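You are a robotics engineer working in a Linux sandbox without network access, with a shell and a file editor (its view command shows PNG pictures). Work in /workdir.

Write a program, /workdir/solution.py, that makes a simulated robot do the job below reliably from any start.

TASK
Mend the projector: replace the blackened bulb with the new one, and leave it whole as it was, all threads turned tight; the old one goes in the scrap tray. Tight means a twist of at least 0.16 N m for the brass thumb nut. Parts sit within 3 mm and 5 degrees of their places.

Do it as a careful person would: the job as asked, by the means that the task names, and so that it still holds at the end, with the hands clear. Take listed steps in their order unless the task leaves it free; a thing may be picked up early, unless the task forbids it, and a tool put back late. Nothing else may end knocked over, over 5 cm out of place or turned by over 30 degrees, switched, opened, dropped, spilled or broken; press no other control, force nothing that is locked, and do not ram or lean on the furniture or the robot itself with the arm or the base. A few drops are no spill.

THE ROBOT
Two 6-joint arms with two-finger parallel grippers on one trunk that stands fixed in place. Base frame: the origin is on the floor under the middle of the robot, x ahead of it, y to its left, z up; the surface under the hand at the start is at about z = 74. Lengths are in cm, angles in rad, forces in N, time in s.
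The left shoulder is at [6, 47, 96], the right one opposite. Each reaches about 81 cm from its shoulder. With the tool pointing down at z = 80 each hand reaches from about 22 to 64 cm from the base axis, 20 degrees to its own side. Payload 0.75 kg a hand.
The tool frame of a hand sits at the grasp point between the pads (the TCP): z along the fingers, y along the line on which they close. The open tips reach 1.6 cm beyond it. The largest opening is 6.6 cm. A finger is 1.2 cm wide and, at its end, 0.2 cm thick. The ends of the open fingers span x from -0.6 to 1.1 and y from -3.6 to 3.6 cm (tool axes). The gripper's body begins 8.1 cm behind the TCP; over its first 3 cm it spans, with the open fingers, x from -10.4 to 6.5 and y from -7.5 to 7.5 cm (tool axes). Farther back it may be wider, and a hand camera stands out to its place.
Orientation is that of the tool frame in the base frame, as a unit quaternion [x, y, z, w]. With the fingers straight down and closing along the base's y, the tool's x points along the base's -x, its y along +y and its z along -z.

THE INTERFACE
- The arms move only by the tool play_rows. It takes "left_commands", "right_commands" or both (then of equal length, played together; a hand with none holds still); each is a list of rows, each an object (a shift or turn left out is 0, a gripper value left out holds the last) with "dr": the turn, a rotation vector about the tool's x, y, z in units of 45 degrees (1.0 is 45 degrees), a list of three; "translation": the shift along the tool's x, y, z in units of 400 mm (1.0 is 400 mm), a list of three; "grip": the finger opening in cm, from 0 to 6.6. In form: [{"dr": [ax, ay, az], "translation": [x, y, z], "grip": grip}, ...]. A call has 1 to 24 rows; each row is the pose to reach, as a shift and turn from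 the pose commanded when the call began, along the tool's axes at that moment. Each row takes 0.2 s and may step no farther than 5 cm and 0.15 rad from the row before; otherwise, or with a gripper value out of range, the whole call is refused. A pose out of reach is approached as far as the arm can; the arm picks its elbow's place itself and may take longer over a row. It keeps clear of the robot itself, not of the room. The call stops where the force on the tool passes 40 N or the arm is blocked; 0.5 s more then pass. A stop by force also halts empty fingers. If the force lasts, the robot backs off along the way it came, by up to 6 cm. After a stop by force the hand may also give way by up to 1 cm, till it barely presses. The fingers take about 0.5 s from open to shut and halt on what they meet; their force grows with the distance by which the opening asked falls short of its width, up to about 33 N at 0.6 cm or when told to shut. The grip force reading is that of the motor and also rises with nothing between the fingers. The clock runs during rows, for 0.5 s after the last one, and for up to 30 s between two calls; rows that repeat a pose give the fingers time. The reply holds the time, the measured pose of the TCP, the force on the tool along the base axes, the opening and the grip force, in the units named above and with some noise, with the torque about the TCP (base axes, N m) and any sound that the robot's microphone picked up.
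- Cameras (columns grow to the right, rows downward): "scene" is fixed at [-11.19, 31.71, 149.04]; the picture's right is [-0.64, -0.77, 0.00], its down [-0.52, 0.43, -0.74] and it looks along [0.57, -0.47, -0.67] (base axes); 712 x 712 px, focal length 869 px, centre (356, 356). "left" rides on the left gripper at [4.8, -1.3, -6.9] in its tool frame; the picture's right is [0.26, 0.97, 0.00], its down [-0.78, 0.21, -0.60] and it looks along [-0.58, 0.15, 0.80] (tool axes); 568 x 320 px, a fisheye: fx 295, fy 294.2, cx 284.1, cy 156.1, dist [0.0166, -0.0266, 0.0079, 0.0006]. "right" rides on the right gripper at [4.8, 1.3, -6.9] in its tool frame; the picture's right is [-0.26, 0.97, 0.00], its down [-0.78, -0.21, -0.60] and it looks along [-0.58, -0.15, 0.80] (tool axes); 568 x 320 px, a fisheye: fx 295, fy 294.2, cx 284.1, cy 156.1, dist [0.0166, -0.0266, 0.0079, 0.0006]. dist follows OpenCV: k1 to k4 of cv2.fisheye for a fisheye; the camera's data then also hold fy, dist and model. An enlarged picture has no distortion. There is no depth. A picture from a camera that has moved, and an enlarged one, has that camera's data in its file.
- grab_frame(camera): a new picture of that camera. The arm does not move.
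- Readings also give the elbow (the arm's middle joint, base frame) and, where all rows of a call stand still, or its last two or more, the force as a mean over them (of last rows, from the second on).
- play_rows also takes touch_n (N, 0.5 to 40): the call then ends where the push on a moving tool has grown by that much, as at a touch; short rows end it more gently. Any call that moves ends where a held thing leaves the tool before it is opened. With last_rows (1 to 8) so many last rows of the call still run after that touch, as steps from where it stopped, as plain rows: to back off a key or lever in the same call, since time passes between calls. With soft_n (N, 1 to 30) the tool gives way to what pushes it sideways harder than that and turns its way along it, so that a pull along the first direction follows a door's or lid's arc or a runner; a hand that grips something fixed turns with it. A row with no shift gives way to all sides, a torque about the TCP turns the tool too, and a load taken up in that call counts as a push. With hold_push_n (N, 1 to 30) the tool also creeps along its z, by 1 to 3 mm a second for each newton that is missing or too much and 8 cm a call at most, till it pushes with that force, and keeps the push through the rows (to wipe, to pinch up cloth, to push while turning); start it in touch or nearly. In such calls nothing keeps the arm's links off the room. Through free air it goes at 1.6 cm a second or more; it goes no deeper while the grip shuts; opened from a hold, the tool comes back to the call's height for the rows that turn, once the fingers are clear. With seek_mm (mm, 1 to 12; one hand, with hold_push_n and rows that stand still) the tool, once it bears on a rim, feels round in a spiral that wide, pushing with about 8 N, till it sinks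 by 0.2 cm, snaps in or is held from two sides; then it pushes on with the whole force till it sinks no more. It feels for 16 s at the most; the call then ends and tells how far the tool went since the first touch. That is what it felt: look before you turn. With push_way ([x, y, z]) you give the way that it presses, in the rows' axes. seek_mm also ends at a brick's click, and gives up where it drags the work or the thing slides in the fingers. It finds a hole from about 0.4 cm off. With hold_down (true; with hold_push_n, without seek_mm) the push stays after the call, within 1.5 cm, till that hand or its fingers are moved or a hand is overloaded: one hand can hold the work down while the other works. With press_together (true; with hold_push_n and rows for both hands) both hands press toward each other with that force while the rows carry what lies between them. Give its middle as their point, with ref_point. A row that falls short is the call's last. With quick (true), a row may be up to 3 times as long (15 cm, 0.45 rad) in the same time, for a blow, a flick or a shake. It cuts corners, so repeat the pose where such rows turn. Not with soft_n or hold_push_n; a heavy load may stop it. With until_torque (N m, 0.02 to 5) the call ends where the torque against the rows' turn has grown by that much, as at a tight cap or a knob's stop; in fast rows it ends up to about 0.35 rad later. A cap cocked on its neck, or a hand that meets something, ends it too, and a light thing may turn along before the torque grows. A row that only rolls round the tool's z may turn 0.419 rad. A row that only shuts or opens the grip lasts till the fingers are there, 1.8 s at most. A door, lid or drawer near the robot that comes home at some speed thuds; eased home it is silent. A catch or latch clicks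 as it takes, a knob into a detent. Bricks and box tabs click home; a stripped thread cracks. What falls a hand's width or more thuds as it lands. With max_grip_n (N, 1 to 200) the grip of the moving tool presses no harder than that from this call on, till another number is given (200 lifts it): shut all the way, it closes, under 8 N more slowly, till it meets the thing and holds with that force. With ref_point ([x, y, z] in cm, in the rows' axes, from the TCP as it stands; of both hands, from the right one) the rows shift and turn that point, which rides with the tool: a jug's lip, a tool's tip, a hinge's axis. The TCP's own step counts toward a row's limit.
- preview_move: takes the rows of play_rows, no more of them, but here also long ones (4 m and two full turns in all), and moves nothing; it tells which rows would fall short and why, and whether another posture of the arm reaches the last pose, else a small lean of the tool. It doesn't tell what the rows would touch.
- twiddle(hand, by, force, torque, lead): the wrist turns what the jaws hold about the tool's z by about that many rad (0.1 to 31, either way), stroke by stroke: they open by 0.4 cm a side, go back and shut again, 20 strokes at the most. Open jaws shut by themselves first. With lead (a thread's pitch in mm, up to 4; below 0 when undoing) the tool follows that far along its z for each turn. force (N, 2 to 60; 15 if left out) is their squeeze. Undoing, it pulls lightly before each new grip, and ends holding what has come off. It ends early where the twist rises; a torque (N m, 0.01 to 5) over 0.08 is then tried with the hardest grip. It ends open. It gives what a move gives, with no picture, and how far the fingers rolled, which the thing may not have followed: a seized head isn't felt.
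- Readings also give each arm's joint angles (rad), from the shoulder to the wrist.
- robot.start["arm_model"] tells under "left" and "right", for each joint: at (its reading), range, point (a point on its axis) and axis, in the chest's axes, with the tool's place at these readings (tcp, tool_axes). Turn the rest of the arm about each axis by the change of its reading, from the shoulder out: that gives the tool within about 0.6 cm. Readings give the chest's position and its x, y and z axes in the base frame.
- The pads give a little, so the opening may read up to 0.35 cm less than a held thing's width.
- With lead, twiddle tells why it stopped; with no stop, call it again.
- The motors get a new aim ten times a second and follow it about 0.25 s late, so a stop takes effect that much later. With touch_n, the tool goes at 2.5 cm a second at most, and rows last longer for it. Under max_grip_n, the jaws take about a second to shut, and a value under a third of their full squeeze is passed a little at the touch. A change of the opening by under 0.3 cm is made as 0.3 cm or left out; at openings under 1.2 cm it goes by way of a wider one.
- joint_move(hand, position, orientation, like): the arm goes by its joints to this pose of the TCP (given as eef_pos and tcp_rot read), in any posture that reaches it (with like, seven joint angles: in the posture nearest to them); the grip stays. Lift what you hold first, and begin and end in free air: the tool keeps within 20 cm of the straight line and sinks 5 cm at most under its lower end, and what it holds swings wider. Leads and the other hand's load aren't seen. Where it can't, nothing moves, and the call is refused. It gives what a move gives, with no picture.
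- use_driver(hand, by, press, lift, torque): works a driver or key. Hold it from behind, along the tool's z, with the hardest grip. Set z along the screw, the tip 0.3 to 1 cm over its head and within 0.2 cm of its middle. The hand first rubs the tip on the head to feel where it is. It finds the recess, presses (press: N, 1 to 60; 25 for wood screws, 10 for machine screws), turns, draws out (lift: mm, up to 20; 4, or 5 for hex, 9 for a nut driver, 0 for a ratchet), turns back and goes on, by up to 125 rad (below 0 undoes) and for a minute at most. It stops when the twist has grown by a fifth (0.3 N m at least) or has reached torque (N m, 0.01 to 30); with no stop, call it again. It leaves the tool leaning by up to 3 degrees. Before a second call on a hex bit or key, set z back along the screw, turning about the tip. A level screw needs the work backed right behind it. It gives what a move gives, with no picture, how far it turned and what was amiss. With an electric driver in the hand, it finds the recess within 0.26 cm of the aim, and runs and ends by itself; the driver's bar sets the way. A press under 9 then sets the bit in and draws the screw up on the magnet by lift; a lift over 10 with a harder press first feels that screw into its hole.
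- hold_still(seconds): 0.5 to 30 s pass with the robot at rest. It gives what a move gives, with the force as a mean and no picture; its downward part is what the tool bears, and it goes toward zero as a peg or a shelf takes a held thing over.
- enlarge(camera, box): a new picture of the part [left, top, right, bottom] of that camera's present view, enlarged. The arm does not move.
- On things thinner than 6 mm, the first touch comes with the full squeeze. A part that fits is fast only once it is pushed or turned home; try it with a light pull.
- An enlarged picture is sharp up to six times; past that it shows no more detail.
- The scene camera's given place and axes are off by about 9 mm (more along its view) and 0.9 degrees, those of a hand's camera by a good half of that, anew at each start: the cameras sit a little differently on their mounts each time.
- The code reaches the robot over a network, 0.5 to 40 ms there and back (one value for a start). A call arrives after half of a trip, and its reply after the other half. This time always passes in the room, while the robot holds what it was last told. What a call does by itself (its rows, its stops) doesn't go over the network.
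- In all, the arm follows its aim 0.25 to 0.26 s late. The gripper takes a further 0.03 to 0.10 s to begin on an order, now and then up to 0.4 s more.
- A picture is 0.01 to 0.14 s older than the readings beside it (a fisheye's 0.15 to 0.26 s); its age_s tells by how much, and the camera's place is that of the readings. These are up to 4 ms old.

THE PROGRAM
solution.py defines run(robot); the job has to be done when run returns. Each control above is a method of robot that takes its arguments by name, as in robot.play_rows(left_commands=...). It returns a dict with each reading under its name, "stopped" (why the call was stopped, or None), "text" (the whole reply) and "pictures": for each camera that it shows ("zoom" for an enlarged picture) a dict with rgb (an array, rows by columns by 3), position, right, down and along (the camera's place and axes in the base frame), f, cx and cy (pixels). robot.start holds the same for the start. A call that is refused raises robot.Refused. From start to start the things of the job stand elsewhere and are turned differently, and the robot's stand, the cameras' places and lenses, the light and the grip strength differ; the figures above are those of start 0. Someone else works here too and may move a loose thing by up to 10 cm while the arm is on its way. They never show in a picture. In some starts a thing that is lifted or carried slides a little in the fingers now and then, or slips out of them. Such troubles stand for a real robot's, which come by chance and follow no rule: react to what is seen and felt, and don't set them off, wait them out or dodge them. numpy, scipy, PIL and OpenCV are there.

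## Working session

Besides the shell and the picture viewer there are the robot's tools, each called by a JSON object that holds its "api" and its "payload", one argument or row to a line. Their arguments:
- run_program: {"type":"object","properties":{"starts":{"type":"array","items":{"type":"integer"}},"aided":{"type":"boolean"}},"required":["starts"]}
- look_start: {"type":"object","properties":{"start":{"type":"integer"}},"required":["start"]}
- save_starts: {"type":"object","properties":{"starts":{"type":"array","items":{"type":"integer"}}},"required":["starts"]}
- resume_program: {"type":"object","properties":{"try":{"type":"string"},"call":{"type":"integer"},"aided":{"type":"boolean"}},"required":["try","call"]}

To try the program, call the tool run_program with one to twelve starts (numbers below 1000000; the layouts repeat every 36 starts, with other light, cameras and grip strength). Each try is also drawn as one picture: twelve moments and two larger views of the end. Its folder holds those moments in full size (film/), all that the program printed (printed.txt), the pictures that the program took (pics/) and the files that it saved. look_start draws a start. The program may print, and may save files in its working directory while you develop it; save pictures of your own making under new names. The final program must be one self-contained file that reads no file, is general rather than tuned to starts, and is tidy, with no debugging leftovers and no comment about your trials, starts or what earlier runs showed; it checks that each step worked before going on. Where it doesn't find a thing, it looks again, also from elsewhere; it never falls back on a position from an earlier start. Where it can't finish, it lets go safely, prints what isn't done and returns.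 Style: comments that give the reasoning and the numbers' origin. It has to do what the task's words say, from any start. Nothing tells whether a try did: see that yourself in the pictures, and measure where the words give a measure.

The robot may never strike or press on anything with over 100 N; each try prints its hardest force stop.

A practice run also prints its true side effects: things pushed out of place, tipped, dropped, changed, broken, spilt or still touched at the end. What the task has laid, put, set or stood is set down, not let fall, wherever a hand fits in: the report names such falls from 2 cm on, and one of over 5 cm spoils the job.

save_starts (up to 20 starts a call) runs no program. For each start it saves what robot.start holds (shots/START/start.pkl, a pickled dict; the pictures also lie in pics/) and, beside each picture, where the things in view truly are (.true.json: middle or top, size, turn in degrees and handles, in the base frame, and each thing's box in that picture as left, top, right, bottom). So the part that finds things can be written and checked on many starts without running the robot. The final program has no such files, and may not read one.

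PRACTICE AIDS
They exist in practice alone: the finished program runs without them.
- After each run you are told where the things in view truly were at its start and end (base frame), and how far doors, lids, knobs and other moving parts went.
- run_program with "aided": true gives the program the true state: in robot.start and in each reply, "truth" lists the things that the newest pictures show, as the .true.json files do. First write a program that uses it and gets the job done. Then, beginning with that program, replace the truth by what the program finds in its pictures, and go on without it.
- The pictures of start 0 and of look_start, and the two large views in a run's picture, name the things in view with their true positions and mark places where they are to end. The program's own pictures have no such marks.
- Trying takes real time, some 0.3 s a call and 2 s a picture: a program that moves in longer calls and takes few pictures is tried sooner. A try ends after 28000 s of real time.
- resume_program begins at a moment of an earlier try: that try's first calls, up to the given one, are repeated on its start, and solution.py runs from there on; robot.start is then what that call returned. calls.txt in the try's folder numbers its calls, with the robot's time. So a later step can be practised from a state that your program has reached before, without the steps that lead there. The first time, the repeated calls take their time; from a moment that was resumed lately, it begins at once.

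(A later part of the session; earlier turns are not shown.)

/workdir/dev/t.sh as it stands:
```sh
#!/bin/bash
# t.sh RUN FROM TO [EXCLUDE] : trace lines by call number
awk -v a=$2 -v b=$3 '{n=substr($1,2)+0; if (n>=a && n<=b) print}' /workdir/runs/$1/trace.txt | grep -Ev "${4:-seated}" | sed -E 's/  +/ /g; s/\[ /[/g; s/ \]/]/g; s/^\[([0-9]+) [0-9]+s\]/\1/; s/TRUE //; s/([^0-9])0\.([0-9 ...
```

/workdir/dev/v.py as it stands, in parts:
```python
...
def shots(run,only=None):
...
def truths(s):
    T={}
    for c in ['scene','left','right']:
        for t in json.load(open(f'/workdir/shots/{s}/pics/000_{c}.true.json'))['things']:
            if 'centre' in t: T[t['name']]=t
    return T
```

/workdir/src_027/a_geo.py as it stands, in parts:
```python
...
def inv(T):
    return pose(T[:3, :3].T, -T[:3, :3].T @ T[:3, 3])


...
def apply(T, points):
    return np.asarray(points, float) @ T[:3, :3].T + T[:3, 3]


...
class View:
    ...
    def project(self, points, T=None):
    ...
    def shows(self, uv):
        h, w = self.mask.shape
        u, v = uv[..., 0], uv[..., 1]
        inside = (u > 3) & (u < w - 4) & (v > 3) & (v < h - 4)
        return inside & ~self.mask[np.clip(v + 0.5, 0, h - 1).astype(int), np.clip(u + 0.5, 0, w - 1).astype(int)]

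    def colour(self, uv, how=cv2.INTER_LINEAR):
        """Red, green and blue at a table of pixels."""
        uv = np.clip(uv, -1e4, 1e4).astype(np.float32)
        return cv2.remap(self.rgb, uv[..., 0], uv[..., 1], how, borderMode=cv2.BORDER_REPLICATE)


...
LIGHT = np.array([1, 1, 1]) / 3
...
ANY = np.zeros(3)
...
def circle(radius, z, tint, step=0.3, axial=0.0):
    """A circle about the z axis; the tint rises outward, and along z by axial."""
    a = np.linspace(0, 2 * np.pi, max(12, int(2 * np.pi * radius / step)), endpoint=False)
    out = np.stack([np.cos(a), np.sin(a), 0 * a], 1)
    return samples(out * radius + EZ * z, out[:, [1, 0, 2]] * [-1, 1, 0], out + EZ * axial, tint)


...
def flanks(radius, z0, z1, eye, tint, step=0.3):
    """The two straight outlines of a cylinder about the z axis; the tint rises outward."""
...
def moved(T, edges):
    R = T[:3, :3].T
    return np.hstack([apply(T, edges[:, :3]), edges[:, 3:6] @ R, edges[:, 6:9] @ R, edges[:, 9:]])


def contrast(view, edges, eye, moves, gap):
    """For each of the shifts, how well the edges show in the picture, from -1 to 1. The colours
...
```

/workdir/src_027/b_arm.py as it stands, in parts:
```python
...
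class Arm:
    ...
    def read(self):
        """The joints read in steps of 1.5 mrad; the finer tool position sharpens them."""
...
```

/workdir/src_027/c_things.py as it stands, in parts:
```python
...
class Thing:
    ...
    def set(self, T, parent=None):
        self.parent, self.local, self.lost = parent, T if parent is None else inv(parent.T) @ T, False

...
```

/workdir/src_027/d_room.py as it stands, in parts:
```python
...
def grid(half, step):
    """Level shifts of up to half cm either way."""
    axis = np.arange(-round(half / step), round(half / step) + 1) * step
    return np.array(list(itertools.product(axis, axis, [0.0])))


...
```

View /workdir/pics/a.jpg

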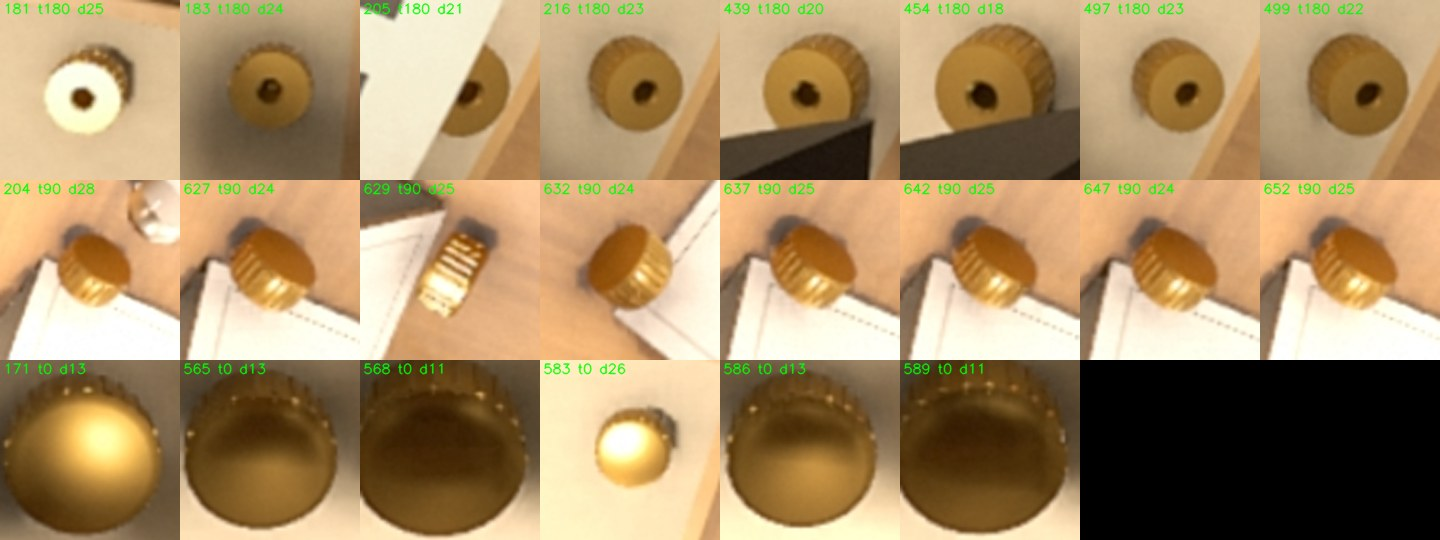

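```bash
cd /workdir; sed -n 140,349p src/a_geo.py
```

```text
    def distance(self, points):
        """From each point to the nearest solid; negative inside."""
        x, y, z = np.abs(points @ self.rot + self.pos).reshape(len(points), len(self.half), 3).transpose(2, 0, 1)
        x, y = np.where(self.round, np.hypot(x, y), x) - self.half[:, 0], np.where(self.round, -1e3, y - self.half[:, 1])
        z = z - self.half[:, 2]
        outside = np.sqrt(np.maximum(x, 0) ** 2 + np.maximum(y, 0) ** 2 + np.maximum(z, 0) ** 2)
        return (outside + np.minimum(np.maximum(np.maximum(x, y), z), 0)).min(1)

    def hide(self, points, eye):
        """Which points have a solid between them and the eye."""
        if len(points) == 0:
            return np.zeros(0, bool)
        steps = np.minimum(np.geomspace(0.4, 18, 26), np.linalg.norm(eye - points, axis=1, keepdims=True))
        rays = points[:, None] + unit(eye - points)[:, None] * steps[..., None]
        return (self.distance(rays.reshape(-1, 3)).reshape(len(points), -1) < -0.08).any(1)


# ------------------------------------------------------------------ pictures

class View:
    """One picture with its lens model; T is the camera's pose (x right, y down, z along)."""

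    def __init__(self, pic):
        self.f = np.array([pic["f"], pic.get("fy", pic["f"])], float)
        self.c = np.array([pic["cx"], pic["cy"]], float) - 0.5
        self.k = np.array(pic["dist"], float) if pic.get("model") == "fisheye" else None
        axes = np.column_stack([pic["right"], pic["down"], pic["along"]])
        self.T = pose(nearest_rotation(axes), pic["position"])
        self.mask = np.zeros(pic["rgb"].shape[:2], bool)
        # Colours are compared as ratios, the same in shadow as in light; 12 keeps the grain of black down.
        self.rgb = cv2.GaussianBlur(np.asarray(pic["rgb"], np.float32) + 12, (0, 0), 0.8)

    def _bend(self, t):
        t2 = np.minimum(t * t, 2.0)
        return 1 + t2 * (self.k[0] + t2 * (self.k[1] + t2 * (self.k[2] + t2 * self.k[3])))

    def project(self, points, T=None):
        T = self.T if T is None else T
        Q = (np.asarray(points, float) - T[:3, 3]) @ T[:3, :3]
        if self.k is None:
            return Q[..., :2] / np.maximum(Q[..., 2:], 1e-2) * self.f + self.c
        r = np.sqrt(Q[..., :1] ** 2 + Q[..., 1:2] ** 2) + 1e-9
        t = np.arctan2(r, Q[..., 2:])
        return Q[..., :2] * (t * self._bend(t) / r) * self.f + self.c

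    def shows(self, uv):
        h, w = self.mask.shape
        u, v = uv[..., 0], uv[..., 1]
        inside = (u > 3) & (u < w - 4) & (v > 3) & (v < h - 4)
        return inside & ~self.mask[np.clip(v + 0.5, 0, h - 1).astype(int), np.clip(u + 0.5, 0, w - 1).astype(int)]

    def colour(self, uv, how=cv2.INTER_LINEAR):
        """Red, green and blue at a table of pixels."""
        uv = np.clip(uv, -1e4, 1e4).astype(np.float32)
        return cv2.remap(self.rgb, uv[..., 0], uv[..., 1], how, borderMode=cv2.BORDER_REPLICATE)


# An edge model is a table of samples: point, tangent, a way across the edge, and a tint. The tint
# weighs the three colours so that their sum rises along that way; ANY stands for any change at all.
LIGHT = np.array([1, 1, 1]) / 3
WARM = np.array([0.7, 0, -0.7])
YELLOW = np.array([0, 0.8, -0.8])
GREEN = np.array([-0.6, 1, -0.4])
RED = np.array([0.8, -1, 0.2])
ANY = np.zeros(3)


def samples(points, tangents, ways, tint):
    return np.hstack(np.broadcast_arrays(points, tangents, ways, tint)).astype(float)


def line(a, b, step, way, tint, trim=0.15):
    a, b = np.array(a, float), np.array(b, float)
    length = np.linalg.norm(b - a) - 2 * trim
    n = max(1, int(length / step))
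    t = trim + (np.arange(n) + 0.5) / n * length
    return samples(a + t[:, None] * unit(b - a), unit(b - a), way, tint)


def circle(radius, z, tint, step=0.3, axial=0.0):
    """A circle about the z axis; the tint rises outward, and along z by axial."""
    a = np.linspace(0, 2 * np.pi, max(12, int(2 * np.pi * radius / step)), endpoint=False)
    out = np.stack([np.cos(a), np.sin(a), 0 * a], 1)
    return samples(out * radius + EZ * z, out[:, [1, 0, 2]] * [-1, 1, 0], out + EZ * axial, tint)


def facing(edges, eye):
    """Which samples on a cylinder about the z axis lie on its side toward the eye."""
    return ((eye - edges[:, :3])[:, :2] * edges[:, :2]).sum(1) > 0


def flanks(radius, z0, z1, eye, tint, step=0.3):
    """The two straight outlines of a cylinder about the z axis; the tint rises outward."""
    if np.hypot(*eye[:2]) < 1.1 * radius:
        return np.zeros((0, 12))
    angles = heading(eye) + np.array([-1, 1]) * np.arccos(radius / np.hypot(*eye[:2]))
    outs = np.stack([np.cos(angles), np.sin(angles), np.zeros(2)], 1)
    return np.vstack([line(out * radius + EZ * z0, out * radius + EZ * z1, step, out, tint, 0.08) for out in outs])


def rim(radius, z, side, eye, tint, step=0.3):
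    """The part of a cylinder's upper (side 1) or lower (-1) rim that is its outline."""
    edges = circle(radius, z, tint, step, side)
    return edges[facing(edges, eye) != (side * (eye[2] - z) > 0)]


def cylinder_outline(radius, z0, z1, eye, tint, step=0.3):
    return np.vstack([rim(radius, z1, 1, eye, tint, step), rim(radius, z0, -1, eye, tint, step),
                      flanks(radius, z0, z1, eye, tint, step)])


def box_outline(x0, x1, y0, y1, z0, z1, eye, tint, step, bevel=0.0, trim=0.3):
    """The outline of a box seen from above: the top's edge, which may be rounded, at its far
    sides and the foot's at its near sides. The tint rises outward."""
    corners = np.array([(x0, y0, 0), (x1, y0, 0), (x1, y1, 0), (x0, y1, 0)], float)
    parts = []
    for a, b, out in zip(corners, np.roll(corners, -1, 0), (-EY, EX, EY, -EX)):
        if (eye - a) @ out > 0:
            parts.append(line(a + EZ * z0, b + EZ * z0, step, out - EZ, tint, trim))
            continue
        centre = EZ * z1 - bevel * (out + EZ)
        sight = eye - a - centre
        normal = unit(out * sight[2] - EZ * (sight @ out))
        parts.append(line(a + centre + bevel * normal, b + centre + bevel * normal, step, normal, tint, trim))
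    return np.vstack(parts)


def moved(T, edges):
    R = T[:3, :3].T
    return np.hstack([apply(T, edges[:, :3]), edges[:, 3:6] @ R, edges[:, 6:9] @ R, edges[:, 9:]])


def contrast(view, edges, eye, moves, gap):
    """For each of the shifts, how well the edges show in the picture, from -1 to 1. The colours
    are compared gap cm to either side, so a match holds within about that distance."""
    if len(edges) == 0:
        return np.zeros(len(moves))
    across = unit(np.cross(edges[:, 3:6], eye[:3, 3] - edges[:, :3]))
    across *= np.sign((across * edges[:, 6:9]).sum(1, keepdims=True)) * gap
    # Seen at a slant, a level gap looks narrower.
    across *= np.clip(np.abs((unit(across) * unit(edges[:, 6:9])).sum(1, keepdims=True)), 0.6, 1)
    high, low = (view.project(edges[:, :3] + s * across + moves[:, None], eye) for s in (1, -1))
    change = np.log(view.colour(high) / view.colour(low))
    rise = np.where(edges[:, 9:].any(1), (change * edges[:, 9:]).sum(2), 0.6 * np.abs(change).mean(2) - 0.03)
    return (np.tanh(rise / 0.15) * (view.shows(high) & view.shows(low))).mean(1)


def find_edges(view, edges, eye, reach):
    """Looks across each sample, up to reach pixels either way, for the picture's edge.
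    Gives the edge points, the search directions, which were found and which were in view."""
    P = edges[:, :3]
    u = view.project(P, eye)
    t = unit(view.project(P + 0.02 * edges[:, 3:6], eye) - u)
    n = np.stack([-t[:, 1], t[:, 0]], 1)
    n *= np.where(((view.project(P + 0.02 * edges[:, 6:9], eye) - u) * n).sum(1, keepdims=True) < 0, -1, 1)
    k = np.arange(-reach - 1, reach + 1.01, 0.5)
    across = u[:, None] + k[None, :, None] * n[:, None]
    values = sum(view.colour(across + s * t[:, None], cv2.INTER_CUBIC) for s in (-1.2, 0, 1.2)) / 3
    slope, k = (values[:, 2:] - values[:, :-2]) / values.mean(1, keepdims=True), k[1:-1]
    tint = edges[:, None, 9:]
    # An edge of another tint counts half: light and background can hide the right one.
    S = np.maximum((slope * tint).sum(2), np.where(tint.any(2), 0.5, 1) * np.sqrt((slope ** 2).mean(2)))
    peak = (S[:, 1:-1] >= S[:, 2:]) & (S[:, 1:-1] > S[:, :-2])
    score = np.where(peak, np.minimum(S[:, 1:-1], 0.25) * np.exp(-0.6 * (k[1:-1] / reach) ** 2), 0)
    i, j = np.arange(len(P)), score.argmax(1) + 1
    a, b, c = S[i, j - 1], S[i, j], S[i, j + 1]
    offset = k[j] + 0.25 * (a - c) / np.minimum(a - 2 * b + c, -1e-9)
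    shown = view.shows(u)
    # The cameras' grain gives slopes of up to about 0.02 a pixel.
    return u + offset[:, None] * n, n, shown & (score.max(1) > 0) & (b > 0.025), shown


class Fit:
    """A fitted pose T, the count of samples that lie on an edge and that were in view, and
    what the pictures alone say about a nudge of T: a mean and its covariance."""

    def __init__(self, T, good=0, shown=0, mean=np.zeros(6), cov=np.eye(6) * 1e3):
        self.T, self.good, self.shown, self.mean, self.cov = T, good, shown, mean, cov
        self.share = good / max(shown, 1)


def fit_pose(sights, start, sigma, reaches, tolerance=0.9):
    """Fits one pose to the edges in pictures. sights(T) lists (view, edges, eye_of): the samples
    to use near T, and a function that gives the camera's pose in their frame. The prior is start
    with the spread sigma of a nudge; each round looks as far for edges as the next of the reaches."""
    prior = np.diag(np.asarray(sigma, float) ** -2)
    T = start
    for reach in reaches:
        found, shown = [], 0
        for view, edges, eye_of in sights(T):
            if len(edges):
                m, n, ok, seen = find_edges(view, edges, eye_of(T), reach)
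                found.append((view, edges[ok, :3], m[ok], n[ok], eye_of))
                shown += int(seen.sum())
        if sum(len(f[1]) for f in found) < 8:
            return Fit(start, 0, shown)

        def misses(X):
            return np.concatenate([((v.project(P, eye_of(X)) - m) * n).sum(1) for v, P, m, n, eye_of in found])

        for step in range(5):
            r = misses(T)
            J = np.stack([misses(nudge(T, e * 1e-4)) - r for e in np.eye(6)], 1) / 1e-4
            spread = max(0.5 * tolerance, reach * 0.45 * 0.75 ** step)
            w = 1 / (1 + (r / spread) ** 2) ** 2 / max(spread, tolerance) ** 2
            H, g = (J * w[:, None]).T @ J, (J * w[:, None]).T @ r
            x = -np.linalg.solve(H + prior, g + prior @ between(start, T))
            T = nudge(T, x)
    cov = np.linalg.inv(H + np.diag([4.0] * 3 + [0.01] * 3))
    return Fit(T, int((np.abs(misses(T)) < tolerance).sum()), shown, -cov @ (g + H @ x), cov)
```

```bash
cd /workdir; cat > /tmp/a.py <<'EOF'
exec(open('/workdir/dev/v.py').read())
R={'old':[], 'new':[]}; H={0:[],180:[]}
for f in sorted(glob.glob('runs/030_*')):
    run=f[5:]; s=int(run.split('start')[1]); o=np.array(truths(s%36)['brass thumb nut']['centre'])*[1,1,0]
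    for v in shots(run).values():
        done=set()
        for name,T,good,shown,score,tag in sorted(v.extra or [],key=lambda e:-e[2]):
            if tag!='match' or good<20 or good/max(shown,1)<.55: continue
            for t in v.truth or []:
                if 'centre' not in t or t['name'] in done: continue
                if 'bulb' in name and 'bulb' in t['name'] and np.linalg.norm(np.array(t['centre'])-o-T[:3,3])<0.8:
                    done.add(t['name']); eye=apply(inv(T),v.T[:3,3])
                    a,b=[v.project(apply(T,flanks(r,-1.4,2.2,eye,ANY)[:,:3])) for r in (0.55,1.9)]
                    ok=v.shows(a)&v.shows(b)
                    if ok.sum()>4:
                        la,lb=[v.colour(u[ok][None])[0].mean(1) for u in (a,b)]
                        R['new' if 'new' in t['name'] else 'old'].append((round(float(np.median(la)/np.median(lb)),2),s,v.call,t['centre'][2]))
                if name=='nut' and 'nut' in t['name'] and np.linalg.norm(np.array(t['centre'])-o-apply(T,(0,0,.75)))<0.6 and t['tilt'] in (0,180):
                    done.add(t['name']); H[t['tilt']].append(round(float(contrast(v,moved(T,circle(0.33,1.5,LIGHT)),v.T,grid(0.2,0.1),0.2).max()),2))
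for k in R: 
    for lab,sel in (('tray',lambda r:r[3]>76.45),('free',lambda r:r[3]<=76.45)):
        x=sorted(r for r in R[k] if sel(r)); print(k,lab,len(x),x[:3],x[-3:])
print(sorted(H[0])[-8:],len(H[0]),sorted(H[180]))
EOF
OMP_NUM_THREADS=1 python3 /tmp/a.py; for s in 118 116; do n=$(grep "TROUBLE the new" runs/030_start$s/trace.txt | head -1 | cut -c2-4); grep -m1 "search new bulb True" runs/030_start$s/trace.txt | cut -c1-110; dev/t.sh 030_start$s $n $n; done; for k in 1 2 3; do n=$(grep "TROUBLE" runs/030_start122/trace.txt | sed -n ${k}p | cut -d' ' -f1 | cut -c2-); dev/t.sh 030_start122 $((n-1)) $n; done
```

```text
old tray 20 [(0.18, 133, 364, 76.7), (0.29, 119, 343, 76.6), (0.31, 127, 306, 76.7)] [(1.04, 112, 362, 76.6), (1.1, 122, 365, 76.6), (1.58, 126, 326, 76.6)]
old free 18 [(0.31, 112, 329, 75.3), (0.38, 121, 303, 75.3), (0.39, 122, 330, 75.3)] [(1.3, 121, 309, 75.3), (1.37, 135, 353, 75.3), (1.51, 122, 336, 75.3)]
new tray 24 [(1.01, 116, 395, 76.6), (1.04, 134, 463, 76.6), (1.05, 134, 502, 76.6)] [(1.93, 116, 409, 76.6), (2.02, 134, 528, 76.6), (2.06, 134, 489, 76.6)]
new free 58 [(0.82, 112, 329, 76.3), (0.82, 134, 355, 76.3), (0.85, 134, 351, 76.3)] [(7.39, 120, 390, 75.2), (8.14, 119, 384, 75.2), (8.41, 126, 371, 75.2)]
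[0.33, 0.36, 0.36, 0.39, 0.4, 0.44, 0.54, 0.67] 32 [1.0, 1.0, 1.0, 1.0, 1.0, 1.0, 1.0, 1.0, 1.0, 1.0, 1.0, 1.0, 1.0, 1.0, 1.0, 1.0]
[46 102s] search new bulb True [  0. -10.  75.] 3.1s [-3.26 -5.18 76.24] rot [ 117.06   19.46 -117.05]
333 match new bulb NO 62 68 .37 [-2.9 -5.1 76.3] y108 t90 err [-.42 -.1 -.1]
333 TROUBLE the new bulb is not where it was
[47 101s] search new bulb True [  0. -10.  75.] 3.3s [ -5.48 -11.09  76.21] rot [-52.91  78.29  52.89]
397 match new bulb NO 25 86 .18 [5.9 -17.8 76.6] y101 t90 err [-13.4 8.8 -.35]
397 TROUBLE the new bulb is not where it was
151 spun left -2.850 lag -.005 twist -.033 F [-4.4 3.6 -2.] w 4.24 pad [-.48 .53 -.04] [-.7 0. 90.5] y64 t0 err [
152 match projector NO 61 113 .90 [-.4 9.8 82.6] y-92 t0 err [.54 -.11 .02]
152 TROUBLE the nut is not where it was
574 travel left [-5.81 35.87 80.51] q [.19 .36 2.02 -.04 .85 2.36] err [-.26 -.1 -.18] .4s
575 match nut NO 0 51 .09 [-.3 34.4 75.7] y119 t0 err [-7.01 .84 .05]
575 TROUBLE the nut is not where it was
741 spun left 2.819 lag .035 twist -.345 F [8. -9.1 .8] w 4.28 pad [.15 -.64 .96] [-1.3 -.2 90.] y-37 t1 err 
742 match projector NO 86 158 .34 [-.6 9.6 82.7] y-94 t1 err [-.11 -.86 -.06]
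742 TROUBLE the nut is not where it was
```

```bash
cd /workdir && wc -l src/*.py && cat src/e_job.py
```

```text
   349 src/a_geo.py
   433 src/b_arm.py
   144 src/c_things.py
   365 src/d_room.py
   295 src/e_job.py
   431 src/f_job.py
    10 src/mk.py
   119 src/z_dev.py
  2146 total


# ------------------------------------------------------------------ handling

# A way to hold a thing: the tool's pose in its frame, its width between the pads, the opening
# to go round it with, and how far it reaches past the fingertips toward the hand.
Grasp = namedtuple("Grasp", "cost T width opening depth")
Plan = namedtuple("Plan", "cost arm grasp")
FIRM = 25  # N: the most that a push fit takes
HOVER = 2.5  # cm of air under the fingers or their load before they go down
CENTRED = -np.arctan2(PAD[0], PAD[2] - WRIST[2])  # the lean that puts the wrist right over the pads' middle


def pads_at(point, yaw=0.0, lean=0.0):
    """The tool's pose with the pads' middle at a point."""
    return pose(tool_down(yaw, lean), point) @ shift(*-PAD)


def from_above(point, width, opening, depth, leans, yaws=(0,)):
    """Grasps of an upright thing whose top is at the point. A lean helps only with reach, so it costs."""
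    return [Grasp(2 * i / len(leans), pads_at(point - EZ * depth, yaw * DEG, CENTRED + lean * DEG), width, opening, depth)
            for i, lean in enumerate(leans) for yaw in yaws]


def across_bulb(leans, places):
    """Grasps across a bulb, 3 mm behind the fingertips, at places (z, width) along it. In a tight spot
    the fingers may go down a little to one side, or askew; the bulb then just rolls or turns to them."""
    return sorted((Grasp(abs(abs(lean) - 72) / 40 + abs(z - 0.3) / 2 + 3 * abs(side) + abs(skew) / 12,
                         pads_at((0, side, z), 0, lean * DEG) @ yawed(skew * DEG, PAD + 0.2 * EZ) @ shift(*-PAD),
                         width, width + 1.0 - abs(side) + abs(skew) / 40, 1.6)
                   for lean in leans for z, width in places for side, skew in ((0, 0), (-0.25, 0), (0.25, 0), (0, -16), (0, 16))),
                  key=lambda grasp: grasp.cost)


ON_GLASS = [(0.3, 2.5), (1.5, 2.5), (-0.9, 2.5)]
GRASPS = {"nut": from_above(EZ * 1.5, 2.6, 4.2, 1.0, (0, -3, -6, 3, 6, -12)),
          "cover": from_above(EY * 2.8, 5.8, OPEN, 3.0, (0, -12, 12, -22, -32), (-90, 90)),
          "heat glass": from_above(EZ * 0, 4.3, 6.2, 3.0, (0, -10, 10, -20, 20, -30)),
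          "standing bulb": from_above(EZ * 3.8, 2.5, 4.0, 2.4, (0, -5, -10, 5, 10, -18)),
          # With the camera on the side of the tip, it is on top and sees the socket when the bulb is stood up.
          "bulb to stand": across_bulb((50, 65, 78), ON_GLASS),
          "lying bulb": across_bulb([s * a for a in (58, 67, 75, 90, 105, 113, 122) for s in (1, -1)],
                                    ON_GLASS + [(2.3, 2.5), (-3.1, 1.5)])}


def spins(options, step=10):
    """For (cost, pose) options of a round thing, all the poses in which it fills the same places."""
    turns = [yawed(angle * DEG) for angle in range(0, 360, step)]
    return [(cost, T @ spin) for cost, T in options for spin in turns]


def pinched(local):
    """Where a thing in the tool frame comes to lie when the fingers shut on it: midway, along the pads."""
    axis = local[:3, 2]
    T = shift(*PAD) @ pose(turn(np.cross(axis, unit(axis * [1, 0, 1])))) @ shift(*-PAD) @ local
    return shift(0, -T[1, 3]) @ T


class Handler(Room):
    """Plans and makes the moves that take a thing and put it somewhere else."""

    daring = 0.0  # cm by which the balls round an arm may dip into things

    def spots(self, thing, wish):
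        """Free places on the board, and on the table before it, each with a cost; the best first."""
        standing = Solids(self.parts([thing])[2:] + placed(self.arms[0].base, [STAND]))
        options = []
        for x, y in itertools.product((-14, -12.5, -7.3, -6, -4.7, -3, 0, 3, 4.7, 6, 7.3), np.arange(-18, 37, 3)):
            for yaw in np.arange(0, thing.symmetry, 45 * DEG) if thing.symmetry else [0]:
                T = thing.resting(x, y, yaw)
                T = shift(*(T[:3, 3] - apply(T, thing.points.mean(0)))[:2]) @ T
                points = apply(T, thing.points[::3])
                low, high = points.min(0) - 0.6, points.max(0) + 0.6
                gap = standing.distance(points).min()
                if gap > 1.4 and floor_under(*low[:2]) == floor_under(*high[:2]) == floor_under(x, y):
                    options.append((0.08 * np.hypot(x - wish[0], y - wish[1]) + 2 / min(gap, 4), T))
        return sorted(options, key=lambda option: option[0])

    def strain(self, arm, T, width, solids, force=0):
        """A cost for a pose that grows as it nears an obstacle or a joint's limit, and with
        how far the soft joints give sideways under an upright force."""
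        q = arm.posture(T) if T[2, 2] < 0 and solids.distance(apply(T, finger_pair(width))).min() > 0.1 else None
        other = self.pressing and self.pressing.balls(self.pressing.q, 0)
        gap = 0 if q is None else self.clearance(arm, q, width, solids, None, other) + self.daring
        if gap <= 0.1:
            return np.inf
        J = arm.jacobian(q, PAD)[3:] if force else np.zeros((3, 6))
        return 0.5 / min(gap, 2.5) + 0.04 / (arm.slack(q) + 0.02) + np.linalg.norm(J[:2] @ (J[2] * force / STIFFNESS))

    def cheapest(self, arm, thing, options, grasp, lift, limit=np.inf):
        """Of a thing's poses, the one at which an arm best comes to it, holds it and lifts it; with the cost."""
        solids, best = self.obstacles(thing), (limit, None)
        for cost, T in sorted(options, key=lambda option: option[0]):
            if cost >= best[0]:
                break
            tool = T @ grasp.T
            force = FIRM if isinstance(thing, Bulb) and min(T[2, 2], -grasp.T[2, 2]) > 0.9 else 0
            for X, width, load in ((tool, grasp.opening, force), (shift(0, 0, lift) @ tool, grasp.width, 0),
                                   (tool @ shift(0, 0, -grasp.depth - HOVER), grasp.opening, 0)):
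                if cost < best[0]:
                    cost += self.strain(arm, X, width, solids, load)
            if cost < best[0]:
                best = (cost, T)
        return best

    def plan(self, thing, grasps, goals=None, lift=HOVER):
        """The arm and the grasp that serve best both to take a thing and to put it at one of the goals,
        coming down by lift."""
        starts = [(0.0, thing.T)] if thing is self.cover else spins([(0.0, thing.T)])
        rise = thing.lift if thing.parent is self.projector else HOVER
        best = Plan(np.inf, None, None)
        for grasp, arm in itertools.product(grasps, [arm for arm in self.arms if arm is not self.pressing]):
            cost, start = self.cheapest(arm, thing, starts, grasp, rise, best.cost - grasp.cost)
            if start is not None and goals is not None:
                held = grasp._replace(T=inv(pinched(inv(grasp.T))))
                put, goal = self.cheapest(arm, thing, goals, held, lift, best.cost - grasp.cost - cost)
                cost += np.inf if goal is None else put
            if start is not None and grasp.cost + cost < best.cost:
                best = Plan(grasp.cost + cost, arm, grasp._replace(T=inv(thing.T) @ start @ grasp.T))
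        return best

    def plan_boldly(self, *task):
        """Cuts the margins step by step till there is a plan. The balls round a hand's body are about
        1 cm too big, and the leaflet mostly stands well behind its bound."""
        plan = self.plan(*task)
        while plan.arm is None and self.daring < 1.4:
            self.daring += 0.5
            self.leaflet_x += 1
            plan = self.plan(*task)
        self.daring = 0.0
        return plan

    def way_stations(self, bulb, grasps, goals, lift):
        """Places to lay a bulb from which it can be brought to one of the goals."""
        ways = [(arm, grasp) for grasp in grasps[:8] for arm in self.arms
                if self.cheapest(arm, bulb, goals, grasp, lift)[1] is not None]
        stations = []
        for cost, T in self.spots(bulb, (-6, -4)):
            best = np.inf
            for arm, grasp in ways:
                # The hand comes from above, or from a little to either side.
                options = [(cost + grasp.cost, T @ yawed(angle * DEG)) for angle in (180, 160, 200)]
                best = self.cheapest(arm, bulb, options, grasp, HOVER, best)[0]
            stations.append((best, T))
        return [station for station in stations if station[0] < np.inf]

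    def tray_places(self):
        """Places for a bulb along the tray's floor, which is 6.6 x 10.6 cm."""
        x, y, z = self.tray.T[:3, 3]
        return [(abs(off) / 15, Bulb.lying(x, y, z + 0.4, self.tray.yaw(self.tray.T) + (side + off) * DEG))
                for side in (90, -90) for off in (0, -20, 20)]

    @staticmethod
    def sloping(places):
        """For a bulb that is held by its tip: the lying poses with that end raised. It then sinks by 1.6 cm at most."""
        return [(cost + rise / 8, Bulb.lying(T[0, 3], T[1, 3], T[2, 3] - 1.25, heading(T[:3, 2]), rise * DEG))
                for cost, T in places for rise in (18, 26, 34)]

    def approach(self, plan, thing):
        """Brings the open fingers round a thing, looking twice on the way."""
        _, arm, grasp = plan
        if arm is None:
            thing.lost = thing.parent is None
            raise Trouble(f"neither hand can get at the {thing.name}")
        self.rest(self.other(arm))
        self.travel(arm, thing.T @ grasp.T @ shift(0, 0, -grasp.depth - HOVER))
        planned, near = thing.T, grasp.T @ shift(0, 0, -grasp.depth - 0.6)
        if not self.sight(self.look(arm, OPEN), thing, 2.0):
            (thing.parent or thing).lost = True
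            raise Trouble(f"the {thing.name} is not where it was")
        if np.linalg.norm(between(planned, thing.T)[3:5]) > 1.3:
            raise Trouble(f"the {thing.name} is not quite where it was")
        arm.move(thing.T @ near)
        self.sight(self.look(arm, grasp.opening), thing, 0.4)
        arm.settle(thing.T @ near, across=0.07)
        short = arm.advance(thing.T @ grasp.T, 0.5)
        if short > 0.45:
            raise Trouble(f"the fingers met something {short:.1f} cm short of the {thing.name}")

    def pinch(self, arm, thing, grasp, squeeze):
        # The pads give by up to 0.35 cm; a bulb's collar may get between them instead of its base.
        width = arm.grip(0, squeeze)
        if not grasp.width - 0.45 < width < max(grasp.width + 0.15, 2.6):
            if thing.parent is None or width < grasp.width / 3:
                thing.mislay()
            raise Trouble(f"the fingers shut to {width:.1f} cm on the {thing.name}")
        thing.grasp = grasp

    def take(self, plan, thing):
        """Grips a thing and lifts it clear."""
        self.approach(plan, thing)
        self.pinch(plan.arm, thing, plan.grasp, thing.squeeze)
        self.lift(plan.arm, thing)

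    def lift(self, arm, thing):
        """Raises a gripped thing clear of its place, going higher if it slides in the fingers."""
        top = thing.T[2, 3] + (thing.lift if thing.parent is self.projector else HOVER)
        thing.parent, thing.local = arm, pinched(inv(arm.T) @ thing.T)
        for _ in range(2):
            if top - thing.T[2, 3] > 0.4:
                arm.move(shift(0, 0, top - thing.T[2, 3]) @ arm.T, 4.0, False)
                self.check_load(arm)

    def holds(self, arm):
        return arm.width > self.load(arm).grasp.width - 0.7

    def lose(self, thing):
        """Notes that a thing has fallen: back into its seat if it was right above it, else anywhere."""
        height = self.above_seat(thing)
        if height is not None and height < thing.lift + 2.5:
            thing.set(self.projector.T @ thing.seat @ shift(0, 0, THREAD * (thing is self.nut)), self.projector)
        else:
            thing.set(self.levelled(thing, thing.T))
            thing.mislay()

    def check_load(self, arm):
        """Makes sure that the hand holds its load, and looks how. Gives the picture if that showed it."""
        thing = self.load(arm)
        if not self.holds(arm):
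            raise Trouble(f"the {thing.name} slipped out of the fingers")
        # The blackened bulb does not stand out against the black fingers.
        view = None if thing is self.old else self.look(arm)
        return view if view and self.sight_load(view, arm) else None

    def best_goal(self, arm, goals, lift):
        """The best of the goals for the load as it is held, or None."""
        thing = self.load(arm)
        return self.cheapest(arm, thing, goals, thing.grasp._replace(T=inv(thing.local)), lift)[1]

    def carry(self, arm, goals, lift):
        """Carries the load to lift cm above the best of the goals, and gives that goal."""
        thing, goal = self.load(arm), self.best_goal(arm, goals, lift)
        if goal is None:
            raise Trouble(f"the {arm.side} arm cannot bring the {thing.name} to its place")
        self.rest(self.other(arm))
        self.travel(arm, shift(0, 0, lift) @ goal @ inv(thing.local))
        self.check_load(arm)
        return goal

    def let_go(self, arm, grasp, way=None):
        """Opens the hand and takes it away, back along its fingers if no other way is given."""
        arm.grip(grasp.opening)
        way = -arm.T[:3, 2] if way is None else way
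        arm.move(shift(*way * (grasp.depth + HOVER)) @ arm.T, 4.0, False)

    def set_down(self, arm, goal):
        """Lowers the load onto the floor at the goal, which it is above, and lets go."""
        thing = self.load(arm)
        arm.move(shift(0, 0, 1.5) @ goal @ inv(thing.local))
        short = arm.advance(shift(0, 0, -0.8) @ goal @ inv(thing.local)) - 0.8
        if short > 1.3:
            raise Trouble(f"something is under the {thing.name}")
        thing.set(self.levelled(thing, thing.T))
        self.let_go(arm, thing.grasp, EZ)
        thing.lost = not self.sight(self.look(arm, OPEN), thing, 2.0)

    def insert(self, arm, goal, leeway, proof=None):
        """Lowers the load into its seat, a pose on the projector, trying a little to each side where it
        catches. It is in once it is within leeway cm of the seat's height, and any further proof succeeds."""
        thing = self.load(arm)
        axis = thing.local[:3, 2]

        def aim(height):
            return shift(*offset + EZ * height) @ self.projector.T @ yawed(twist * DEG) @ goal @ inv(thing.local)

        def height():
            return thing.T[2, 3] - (self.projector.T @ goal)[2, 3]

        def check():
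            view = self.check_load(arm)
            if not view or angle_between(axis, thing.local[:3, 2]) > 10 * DEG:
                raise Trouble(f"the {thing.name} has swung in the fingers")
            return view

        # A picture tells least along the line of sight. Each fit takes up a miss of about 1.5 mm,
        # which at the cover's far end is a twist about the stud of not much over a degree.
        along = unit(((arm.T @ arm.mount)[:3, 3] - thing.T[:3, 3]) * [1, 1, 0])
        twists = [(0, 0, 1.5), (0, 0, -1.5)] if thing is self.cover else []
        for a, b, twist in [(0, 0, 0)] * 2 + twists + [(1, 0, 0), (-1, 0, 0), (0, 1, 0), (0, -1, 0), (2, 0, 0), (-2, 0, 0)]:
            offset = 0.18 * (a * along + b * np.cross(EZ, along))
            # All the close fits begin within 1.5 cm of the seat.
            if height() > 2.5:
                arm.settle(aim(height()), thing.local[:3, 3])
                arm.advance(aim(1.9), 0.6)
            if height() < 2.5:
                # Nut and bulb leave their seats in view, so one picture shows how far they are off.
                if thing in (self.nut, self.new):
                    self.sight(check(), self.projector, 0.3)
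                arm.settle(aim(1.9), thing.local[:3, 3])
                arm.advance(aim(-0.5), 0.25)
            check()
            if height() < leeway and (proof is None or proof(arm)):
                return
            arm.move(aim(max(1.9, height() + 0.9)), 2.0, False)
        raise Trouble(f"the {thing.name} does not go into its seat")
```

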